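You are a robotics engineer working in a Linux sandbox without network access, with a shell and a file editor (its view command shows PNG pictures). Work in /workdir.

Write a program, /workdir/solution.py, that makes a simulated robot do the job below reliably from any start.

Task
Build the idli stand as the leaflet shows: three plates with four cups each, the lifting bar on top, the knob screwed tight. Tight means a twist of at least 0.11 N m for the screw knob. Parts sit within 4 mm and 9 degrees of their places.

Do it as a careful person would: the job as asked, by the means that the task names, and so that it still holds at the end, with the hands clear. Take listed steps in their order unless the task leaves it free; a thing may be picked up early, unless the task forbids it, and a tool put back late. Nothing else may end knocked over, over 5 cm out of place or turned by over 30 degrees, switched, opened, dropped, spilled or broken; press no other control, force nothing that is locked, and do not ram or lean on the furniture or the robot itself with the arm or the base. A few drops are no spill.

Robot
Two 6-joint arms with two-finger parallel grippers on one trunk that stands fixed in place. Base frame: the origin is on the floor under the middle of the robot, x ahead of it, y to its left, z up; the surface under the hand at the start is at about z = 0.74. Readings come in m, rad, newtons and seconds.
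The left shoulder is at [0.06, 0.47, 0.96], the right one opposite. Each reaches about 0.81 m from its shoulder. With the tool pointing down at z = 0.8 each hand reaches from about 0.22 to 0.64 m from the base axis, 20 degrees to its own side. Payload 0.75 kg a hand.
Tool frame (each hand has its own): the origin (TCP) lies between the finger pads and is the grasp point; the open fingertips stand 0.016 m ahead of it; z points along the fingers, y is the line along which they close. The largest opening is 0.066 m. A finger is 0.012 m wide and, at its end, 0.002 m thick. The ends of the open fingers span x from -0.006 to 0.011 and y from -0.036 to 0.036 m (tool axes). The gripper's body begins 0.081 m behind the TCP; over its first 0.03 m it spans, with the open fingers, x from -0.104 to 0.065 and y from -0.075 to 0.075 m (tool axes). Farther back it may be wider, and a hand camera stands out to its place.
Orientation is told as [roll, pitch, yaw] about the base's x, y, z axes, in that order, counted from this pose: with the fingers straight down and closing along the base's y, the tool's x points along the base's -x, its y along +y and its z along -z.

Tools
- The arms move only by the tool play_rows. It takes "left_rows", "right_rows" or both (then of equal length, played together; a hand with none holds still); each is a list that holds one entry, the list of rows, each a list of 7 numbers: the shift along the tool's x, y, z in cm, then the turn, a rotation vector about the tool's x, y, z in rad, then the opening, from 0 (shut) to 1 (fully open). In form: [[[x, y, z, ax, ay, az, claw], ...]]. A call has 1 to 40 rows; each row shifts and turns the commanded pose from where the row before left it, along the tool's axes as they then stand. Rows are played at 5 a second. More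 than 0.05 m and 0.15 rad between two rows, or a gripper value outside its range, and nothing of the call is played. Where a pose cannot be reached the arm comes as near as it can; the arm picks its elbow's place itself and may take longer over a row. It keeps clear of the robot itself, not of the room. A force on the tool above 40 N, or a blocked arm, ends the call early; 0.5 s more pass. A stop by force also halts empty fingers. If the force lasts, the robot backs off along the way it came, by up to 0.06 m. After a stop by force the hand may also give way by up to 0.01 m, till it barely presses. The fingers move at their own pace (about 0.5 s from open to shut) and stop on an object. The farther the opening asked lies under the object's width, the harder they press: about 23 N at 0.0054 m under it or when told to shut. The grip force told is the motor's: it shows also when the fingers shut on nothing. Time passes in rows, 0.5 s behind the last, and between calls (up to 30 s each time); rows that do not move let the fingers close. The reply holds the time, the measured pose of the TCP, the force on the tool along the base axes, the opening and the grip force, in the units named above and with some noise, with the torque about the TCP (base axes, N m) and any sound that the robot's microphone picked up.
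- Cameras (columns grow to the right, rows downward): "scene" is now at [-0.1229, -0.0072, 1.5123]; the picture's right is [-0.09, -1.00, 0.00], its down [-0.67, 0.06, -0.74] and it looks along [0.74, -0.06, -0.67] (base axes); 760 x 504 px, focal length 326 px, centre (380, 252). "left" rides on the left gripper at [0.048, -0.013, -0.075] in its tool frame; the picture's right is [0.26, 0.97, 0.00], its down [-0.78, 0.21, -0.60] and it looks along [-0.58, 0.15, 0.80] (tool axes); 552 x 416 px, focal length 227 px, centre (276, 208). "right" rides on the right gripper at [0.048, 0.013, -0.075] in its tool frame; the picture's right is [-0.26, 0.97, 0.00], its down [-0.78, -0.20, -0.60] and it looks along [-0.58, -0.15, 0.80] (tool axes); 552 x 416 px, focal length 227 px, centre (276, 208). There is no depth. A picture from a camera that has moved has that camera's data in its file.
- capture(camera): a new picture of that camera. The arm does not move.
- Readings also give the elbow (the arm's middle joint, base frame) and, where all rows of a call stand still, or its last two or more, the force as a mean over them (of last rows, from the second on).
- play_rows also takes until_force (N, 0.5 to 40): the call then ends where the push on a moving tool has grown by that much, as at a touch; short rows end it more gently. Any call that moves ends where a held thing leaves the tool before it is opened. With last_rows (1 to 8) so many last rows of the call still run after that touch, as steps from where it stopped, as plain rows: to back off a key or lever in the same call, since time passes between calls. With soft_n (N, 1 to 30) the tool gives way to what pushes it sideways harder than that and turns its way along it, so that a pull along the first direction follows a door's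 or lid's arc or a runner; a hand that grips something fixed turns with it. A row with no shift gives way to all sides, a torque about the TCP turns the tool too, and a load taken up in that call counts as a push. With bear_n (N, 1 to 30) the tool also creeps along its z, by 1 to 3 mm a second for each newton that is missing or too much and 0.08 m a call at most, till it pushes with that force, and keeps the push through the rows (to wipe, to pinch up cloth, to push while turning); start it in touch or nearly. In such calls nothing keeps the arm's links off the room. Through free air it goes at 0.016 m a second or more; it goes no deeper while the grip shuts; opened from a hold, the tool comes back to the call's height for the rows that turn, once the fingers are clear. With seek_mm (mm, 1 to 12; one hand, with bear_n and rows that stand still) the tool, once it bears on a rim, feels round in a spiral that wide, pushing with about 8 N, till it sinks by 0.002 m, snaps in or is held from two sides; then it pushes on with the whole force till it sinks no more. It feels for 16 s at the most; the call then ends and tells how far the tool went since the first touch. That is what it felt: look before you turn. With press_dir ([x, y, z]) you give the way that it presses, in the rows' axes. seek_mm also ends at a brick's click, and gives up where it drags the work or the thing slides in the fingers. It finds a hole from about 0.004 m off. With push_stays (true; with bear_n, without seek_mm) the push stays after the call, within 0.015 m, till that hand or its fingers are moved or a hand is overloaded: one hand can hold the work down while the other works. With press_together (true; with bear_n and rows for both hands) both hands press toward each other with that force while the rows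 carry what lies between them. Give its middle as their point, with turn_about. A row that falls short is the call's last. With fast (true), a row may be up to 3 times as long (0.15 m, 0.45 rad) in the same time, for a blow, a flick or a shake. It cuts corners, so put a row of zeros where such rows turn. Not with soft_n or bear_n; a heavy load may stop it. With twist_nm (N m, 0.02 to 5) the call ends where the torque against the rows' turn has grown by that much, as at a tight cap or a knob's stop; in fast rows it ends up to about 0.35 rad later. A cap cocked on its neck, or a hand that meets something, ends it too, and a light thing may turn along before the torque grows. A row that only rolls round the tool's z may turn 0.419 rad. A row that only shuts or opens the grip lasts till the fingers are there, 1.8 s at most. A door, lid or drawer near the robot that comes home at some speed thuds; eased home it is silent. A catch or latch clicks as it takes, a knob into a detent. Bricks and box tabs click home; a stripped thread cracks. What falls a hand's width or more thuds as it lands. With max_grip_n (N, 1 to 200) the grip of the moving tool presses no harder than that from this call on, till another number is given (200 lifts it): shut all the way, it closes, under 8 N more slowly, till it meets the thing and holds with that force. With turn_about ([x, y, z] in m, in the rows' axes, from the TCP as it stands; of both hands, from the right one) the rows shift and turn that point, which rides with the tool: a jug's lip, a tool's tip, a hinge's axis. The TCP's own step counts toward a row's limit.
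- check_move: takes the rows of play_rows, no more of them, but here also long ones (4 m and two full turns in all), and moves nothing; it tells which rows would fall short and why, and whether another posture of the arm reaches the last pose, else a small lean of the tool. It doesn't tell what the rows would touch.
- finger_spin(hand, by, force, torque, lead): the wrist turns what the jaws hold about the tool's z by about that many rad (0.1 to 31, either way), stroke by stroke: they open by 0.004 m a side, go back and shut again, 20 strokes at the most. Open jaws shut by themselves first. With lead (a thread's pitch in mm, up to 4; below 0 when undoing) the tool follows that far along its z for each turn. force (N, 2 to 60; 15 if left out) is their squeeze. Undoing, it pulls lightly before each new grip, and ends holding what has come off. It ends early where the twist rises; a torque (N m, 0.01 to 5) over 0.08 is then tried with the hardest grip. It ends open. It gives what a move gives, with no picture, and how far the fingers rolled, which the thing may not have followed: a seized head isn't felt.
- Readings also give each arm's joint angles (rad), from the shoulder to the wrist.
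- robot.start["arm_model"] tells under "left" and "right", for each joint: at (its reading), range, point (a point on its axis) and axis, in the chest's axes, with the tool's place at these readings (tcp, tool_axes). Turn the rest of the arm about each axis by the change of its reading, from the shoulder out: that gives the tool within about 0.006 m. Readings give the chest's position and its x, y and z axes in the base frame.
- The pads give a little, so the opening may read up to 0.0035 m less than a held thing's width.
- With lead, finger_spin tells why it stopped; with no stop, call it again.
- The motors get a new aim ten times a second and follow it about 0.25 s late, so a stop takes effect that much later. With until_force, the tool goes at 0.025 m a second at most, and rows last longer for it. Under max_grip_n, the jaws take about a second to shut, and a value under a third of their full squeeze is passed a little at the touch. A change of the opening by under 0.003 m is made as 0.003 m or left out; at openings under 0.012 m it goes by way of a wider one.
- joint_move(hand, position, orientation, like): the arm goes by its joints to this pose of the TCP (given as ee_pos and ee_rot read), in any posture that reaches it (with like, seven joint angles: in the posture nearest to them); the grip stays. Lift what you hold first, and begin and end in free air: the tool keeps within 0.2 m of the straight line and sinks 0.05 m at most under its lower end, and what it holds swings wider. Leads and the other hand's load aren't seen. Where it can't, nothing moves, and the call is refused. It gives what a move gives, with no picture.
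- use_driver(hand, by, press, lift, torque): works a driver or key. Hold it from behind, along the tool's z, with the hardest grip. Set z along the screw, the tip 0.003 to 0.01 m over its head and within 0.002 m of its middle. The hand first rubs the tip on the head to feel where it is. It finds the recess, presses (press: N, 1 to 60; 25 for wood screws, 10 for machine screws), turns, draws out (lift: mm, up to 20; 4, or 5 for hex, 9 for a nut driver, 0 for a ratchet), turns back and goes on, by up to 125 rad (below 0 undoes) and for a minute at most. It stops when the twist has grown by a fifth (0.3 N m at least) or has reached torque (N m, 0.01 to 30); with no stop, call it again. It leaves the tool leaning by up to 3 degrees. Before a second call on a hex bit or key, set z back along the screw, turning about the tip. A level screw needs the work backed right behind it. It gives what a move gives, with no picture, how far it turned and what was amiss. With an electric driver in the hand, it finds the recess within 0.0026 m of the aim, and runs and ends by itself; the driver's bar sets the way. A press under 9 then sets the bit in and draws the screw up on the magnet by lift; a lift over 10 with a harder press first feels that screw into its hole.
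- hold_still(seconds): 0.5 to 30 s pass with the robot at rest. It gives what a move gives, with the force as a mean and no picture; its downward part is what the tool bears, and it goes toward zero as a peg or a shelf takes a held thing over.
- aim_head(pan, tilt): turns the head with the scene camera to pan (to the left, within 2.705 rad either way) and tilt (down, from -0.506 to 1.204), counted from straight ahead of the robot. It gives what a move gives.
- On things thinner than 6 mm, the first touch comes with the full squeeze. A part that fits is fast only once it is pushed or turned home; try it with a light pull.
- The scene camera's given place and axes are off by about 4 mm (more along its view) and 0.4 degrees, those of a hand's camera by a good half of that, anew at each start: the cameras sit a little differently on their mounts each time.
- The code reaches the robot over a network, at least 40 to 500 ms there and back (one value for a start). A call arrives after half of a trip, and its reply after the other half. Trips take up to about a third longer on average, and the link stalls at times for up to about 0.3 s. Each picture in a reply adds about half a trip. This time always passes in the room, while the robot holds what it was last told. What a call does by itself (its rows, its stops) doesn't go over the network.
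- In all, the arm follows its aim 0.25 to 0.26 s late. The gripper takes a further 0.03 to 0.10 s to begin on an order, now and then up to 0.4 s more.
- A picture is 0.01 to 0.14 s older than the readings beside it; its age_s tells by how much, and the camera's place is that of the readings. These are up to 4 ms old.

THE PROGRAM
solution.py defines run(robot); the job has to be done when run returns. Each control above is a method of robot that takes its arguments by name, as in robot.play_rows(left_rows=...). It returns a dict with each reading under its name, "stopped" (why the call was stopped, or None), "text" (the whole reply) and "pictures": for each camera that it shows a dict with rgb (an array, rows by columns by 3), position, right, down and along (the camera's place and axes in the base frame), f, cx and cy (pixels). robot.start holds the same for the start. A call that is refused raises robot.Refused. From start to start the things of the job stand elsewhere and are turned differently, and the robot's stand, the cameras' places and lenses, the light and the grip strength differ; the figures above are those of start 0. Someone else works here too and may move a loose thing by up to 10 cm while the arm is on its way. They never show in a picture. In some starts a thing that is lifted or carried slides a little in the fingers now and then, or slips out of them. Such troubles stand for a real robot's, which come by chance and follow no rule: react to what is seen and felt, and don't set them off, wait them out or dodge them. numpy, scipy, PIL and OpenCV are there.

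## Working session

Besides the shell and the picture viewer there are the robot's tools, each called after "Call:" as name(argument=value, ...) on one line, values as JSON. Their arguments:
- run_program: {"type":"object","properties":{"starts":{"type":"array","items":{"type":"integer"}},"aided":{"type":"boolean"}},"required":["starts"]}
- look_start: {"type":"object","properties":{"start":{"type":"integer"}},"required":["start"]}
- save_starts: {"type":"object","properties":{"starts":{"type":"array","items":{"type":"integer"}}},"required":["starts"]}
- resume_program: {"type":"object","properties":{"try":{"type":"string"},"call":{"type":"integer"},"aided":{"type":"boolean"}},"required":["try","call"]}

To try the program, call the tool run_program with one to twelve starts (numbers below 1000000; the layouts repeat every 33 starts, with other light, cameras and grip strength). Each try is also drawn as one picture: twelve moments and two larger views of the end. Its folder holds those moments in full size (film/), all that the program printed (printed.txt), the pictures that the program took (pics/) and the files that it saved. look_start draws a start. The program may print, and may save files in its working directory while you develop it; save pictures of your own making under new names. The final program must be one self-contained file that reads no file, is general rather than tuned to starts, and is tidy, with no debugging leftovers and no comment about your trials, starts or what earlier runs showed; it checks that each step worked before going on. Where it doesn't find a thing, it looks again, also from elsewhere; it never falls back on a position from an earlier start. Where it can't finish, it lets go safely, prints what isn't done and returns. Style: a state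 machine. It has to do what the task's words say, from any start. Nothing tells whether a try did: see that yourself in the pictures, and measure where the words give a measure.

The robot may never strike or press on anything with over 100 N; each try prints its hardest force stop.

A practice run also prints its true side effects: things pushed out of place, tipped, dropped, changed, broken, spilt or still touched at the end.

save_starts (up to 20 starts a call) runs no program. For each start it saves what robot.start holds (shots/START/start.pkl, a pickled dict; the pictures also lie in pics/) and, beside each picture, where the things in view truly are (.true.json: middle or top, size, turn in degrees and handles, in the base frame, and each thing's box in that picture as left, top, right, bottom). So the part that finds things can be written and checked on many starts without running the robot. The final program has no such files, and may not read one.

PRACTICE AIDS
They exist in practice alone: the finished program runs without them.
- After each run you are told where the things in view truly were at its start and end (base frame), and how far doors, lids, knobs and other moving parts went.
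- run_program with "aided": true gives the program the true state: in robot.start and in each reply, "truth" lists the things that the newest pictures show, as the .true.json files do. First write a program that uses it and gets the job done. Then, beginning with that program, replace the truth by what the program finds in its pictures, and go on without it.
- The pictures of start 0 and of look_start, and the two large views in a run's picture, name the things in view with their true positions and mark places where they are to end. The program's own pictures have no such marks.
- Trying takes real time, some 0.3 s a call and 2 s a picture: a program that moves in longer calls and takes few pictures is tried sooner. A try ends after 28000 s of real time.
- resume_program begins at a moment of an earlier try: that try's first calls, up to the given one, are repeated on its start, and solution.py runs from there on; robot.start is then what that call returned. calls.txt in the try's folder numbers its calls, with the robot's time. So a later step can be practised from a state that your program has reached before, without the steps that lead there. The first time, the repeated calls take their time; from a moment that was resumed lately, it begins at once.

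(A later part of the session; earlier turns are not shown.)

View /workdir/tmp/m1.png

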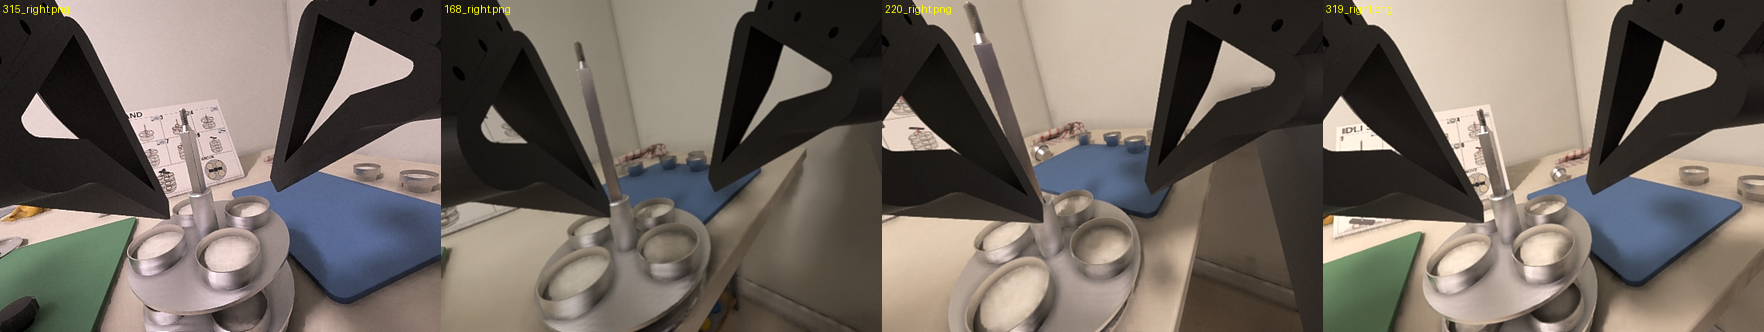

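View /workdir/tmp/m2.png

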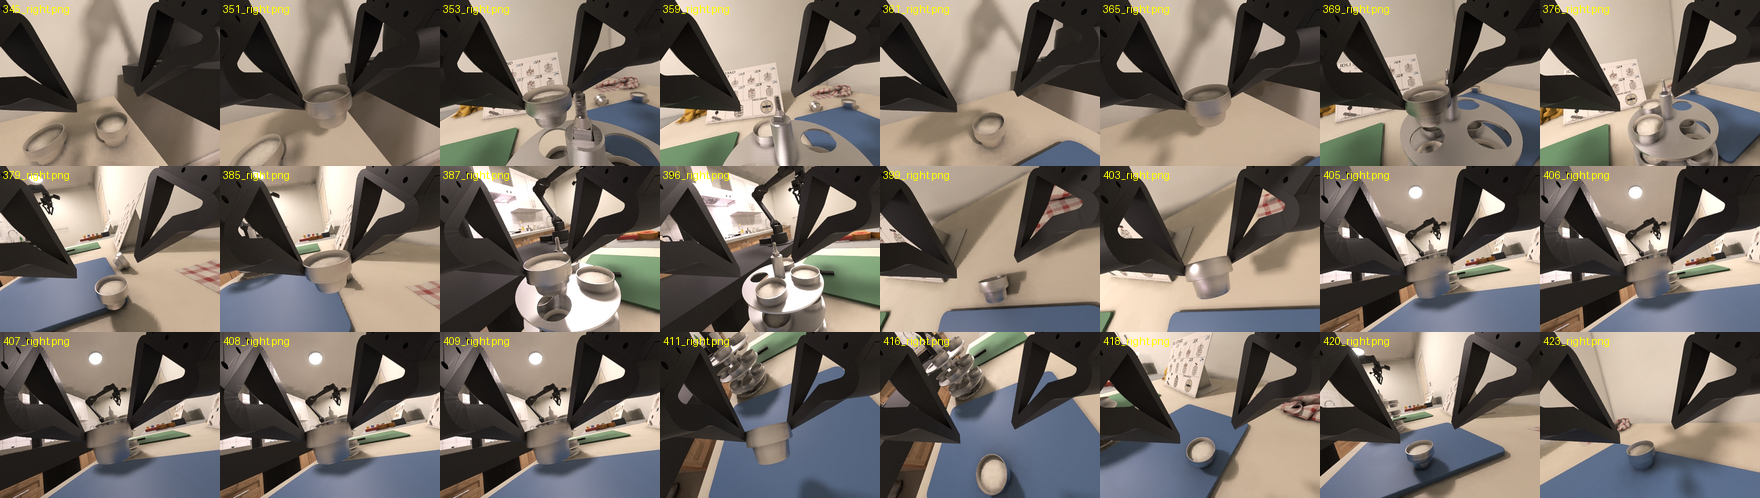

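View /workdir/tmp/m3.png

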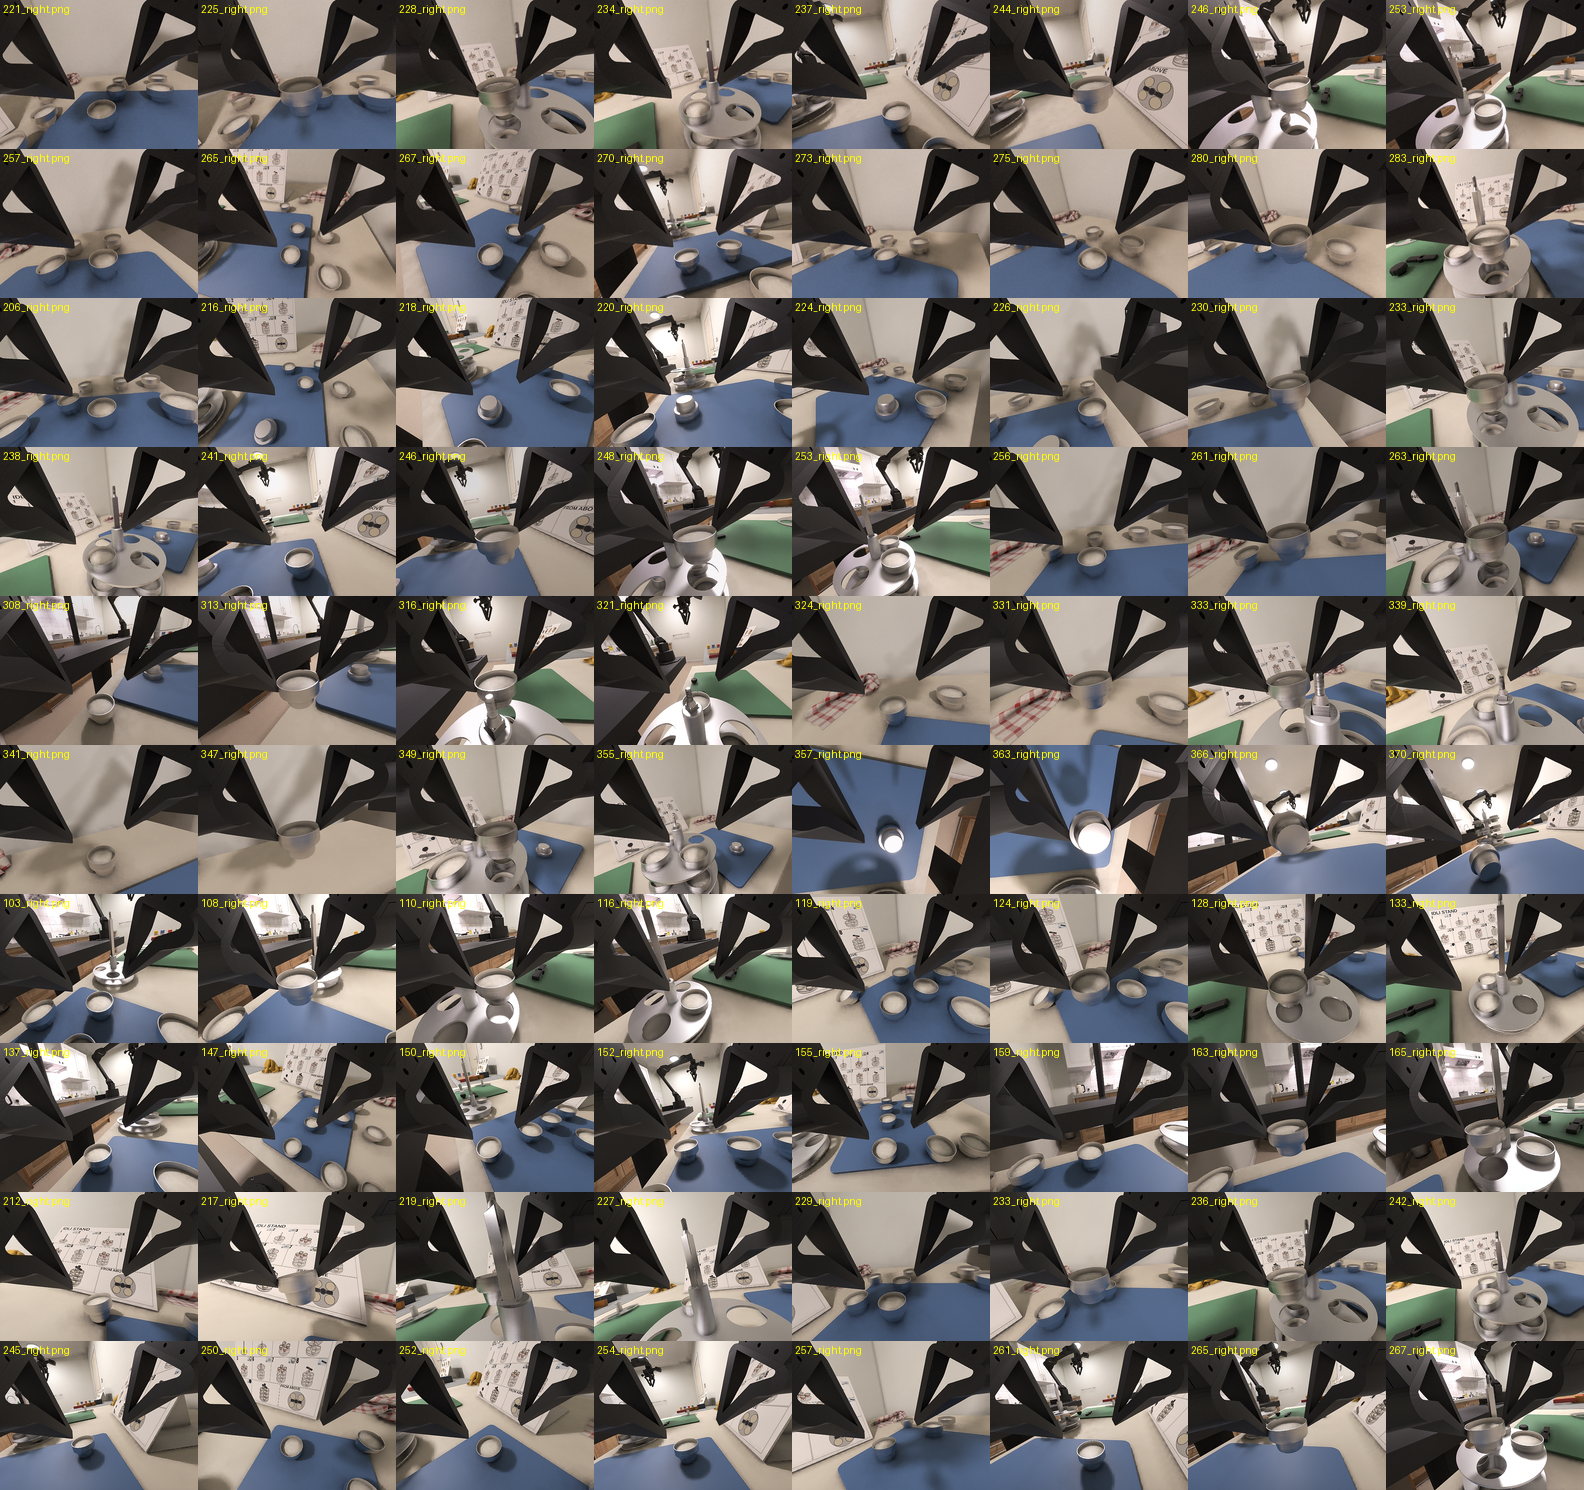

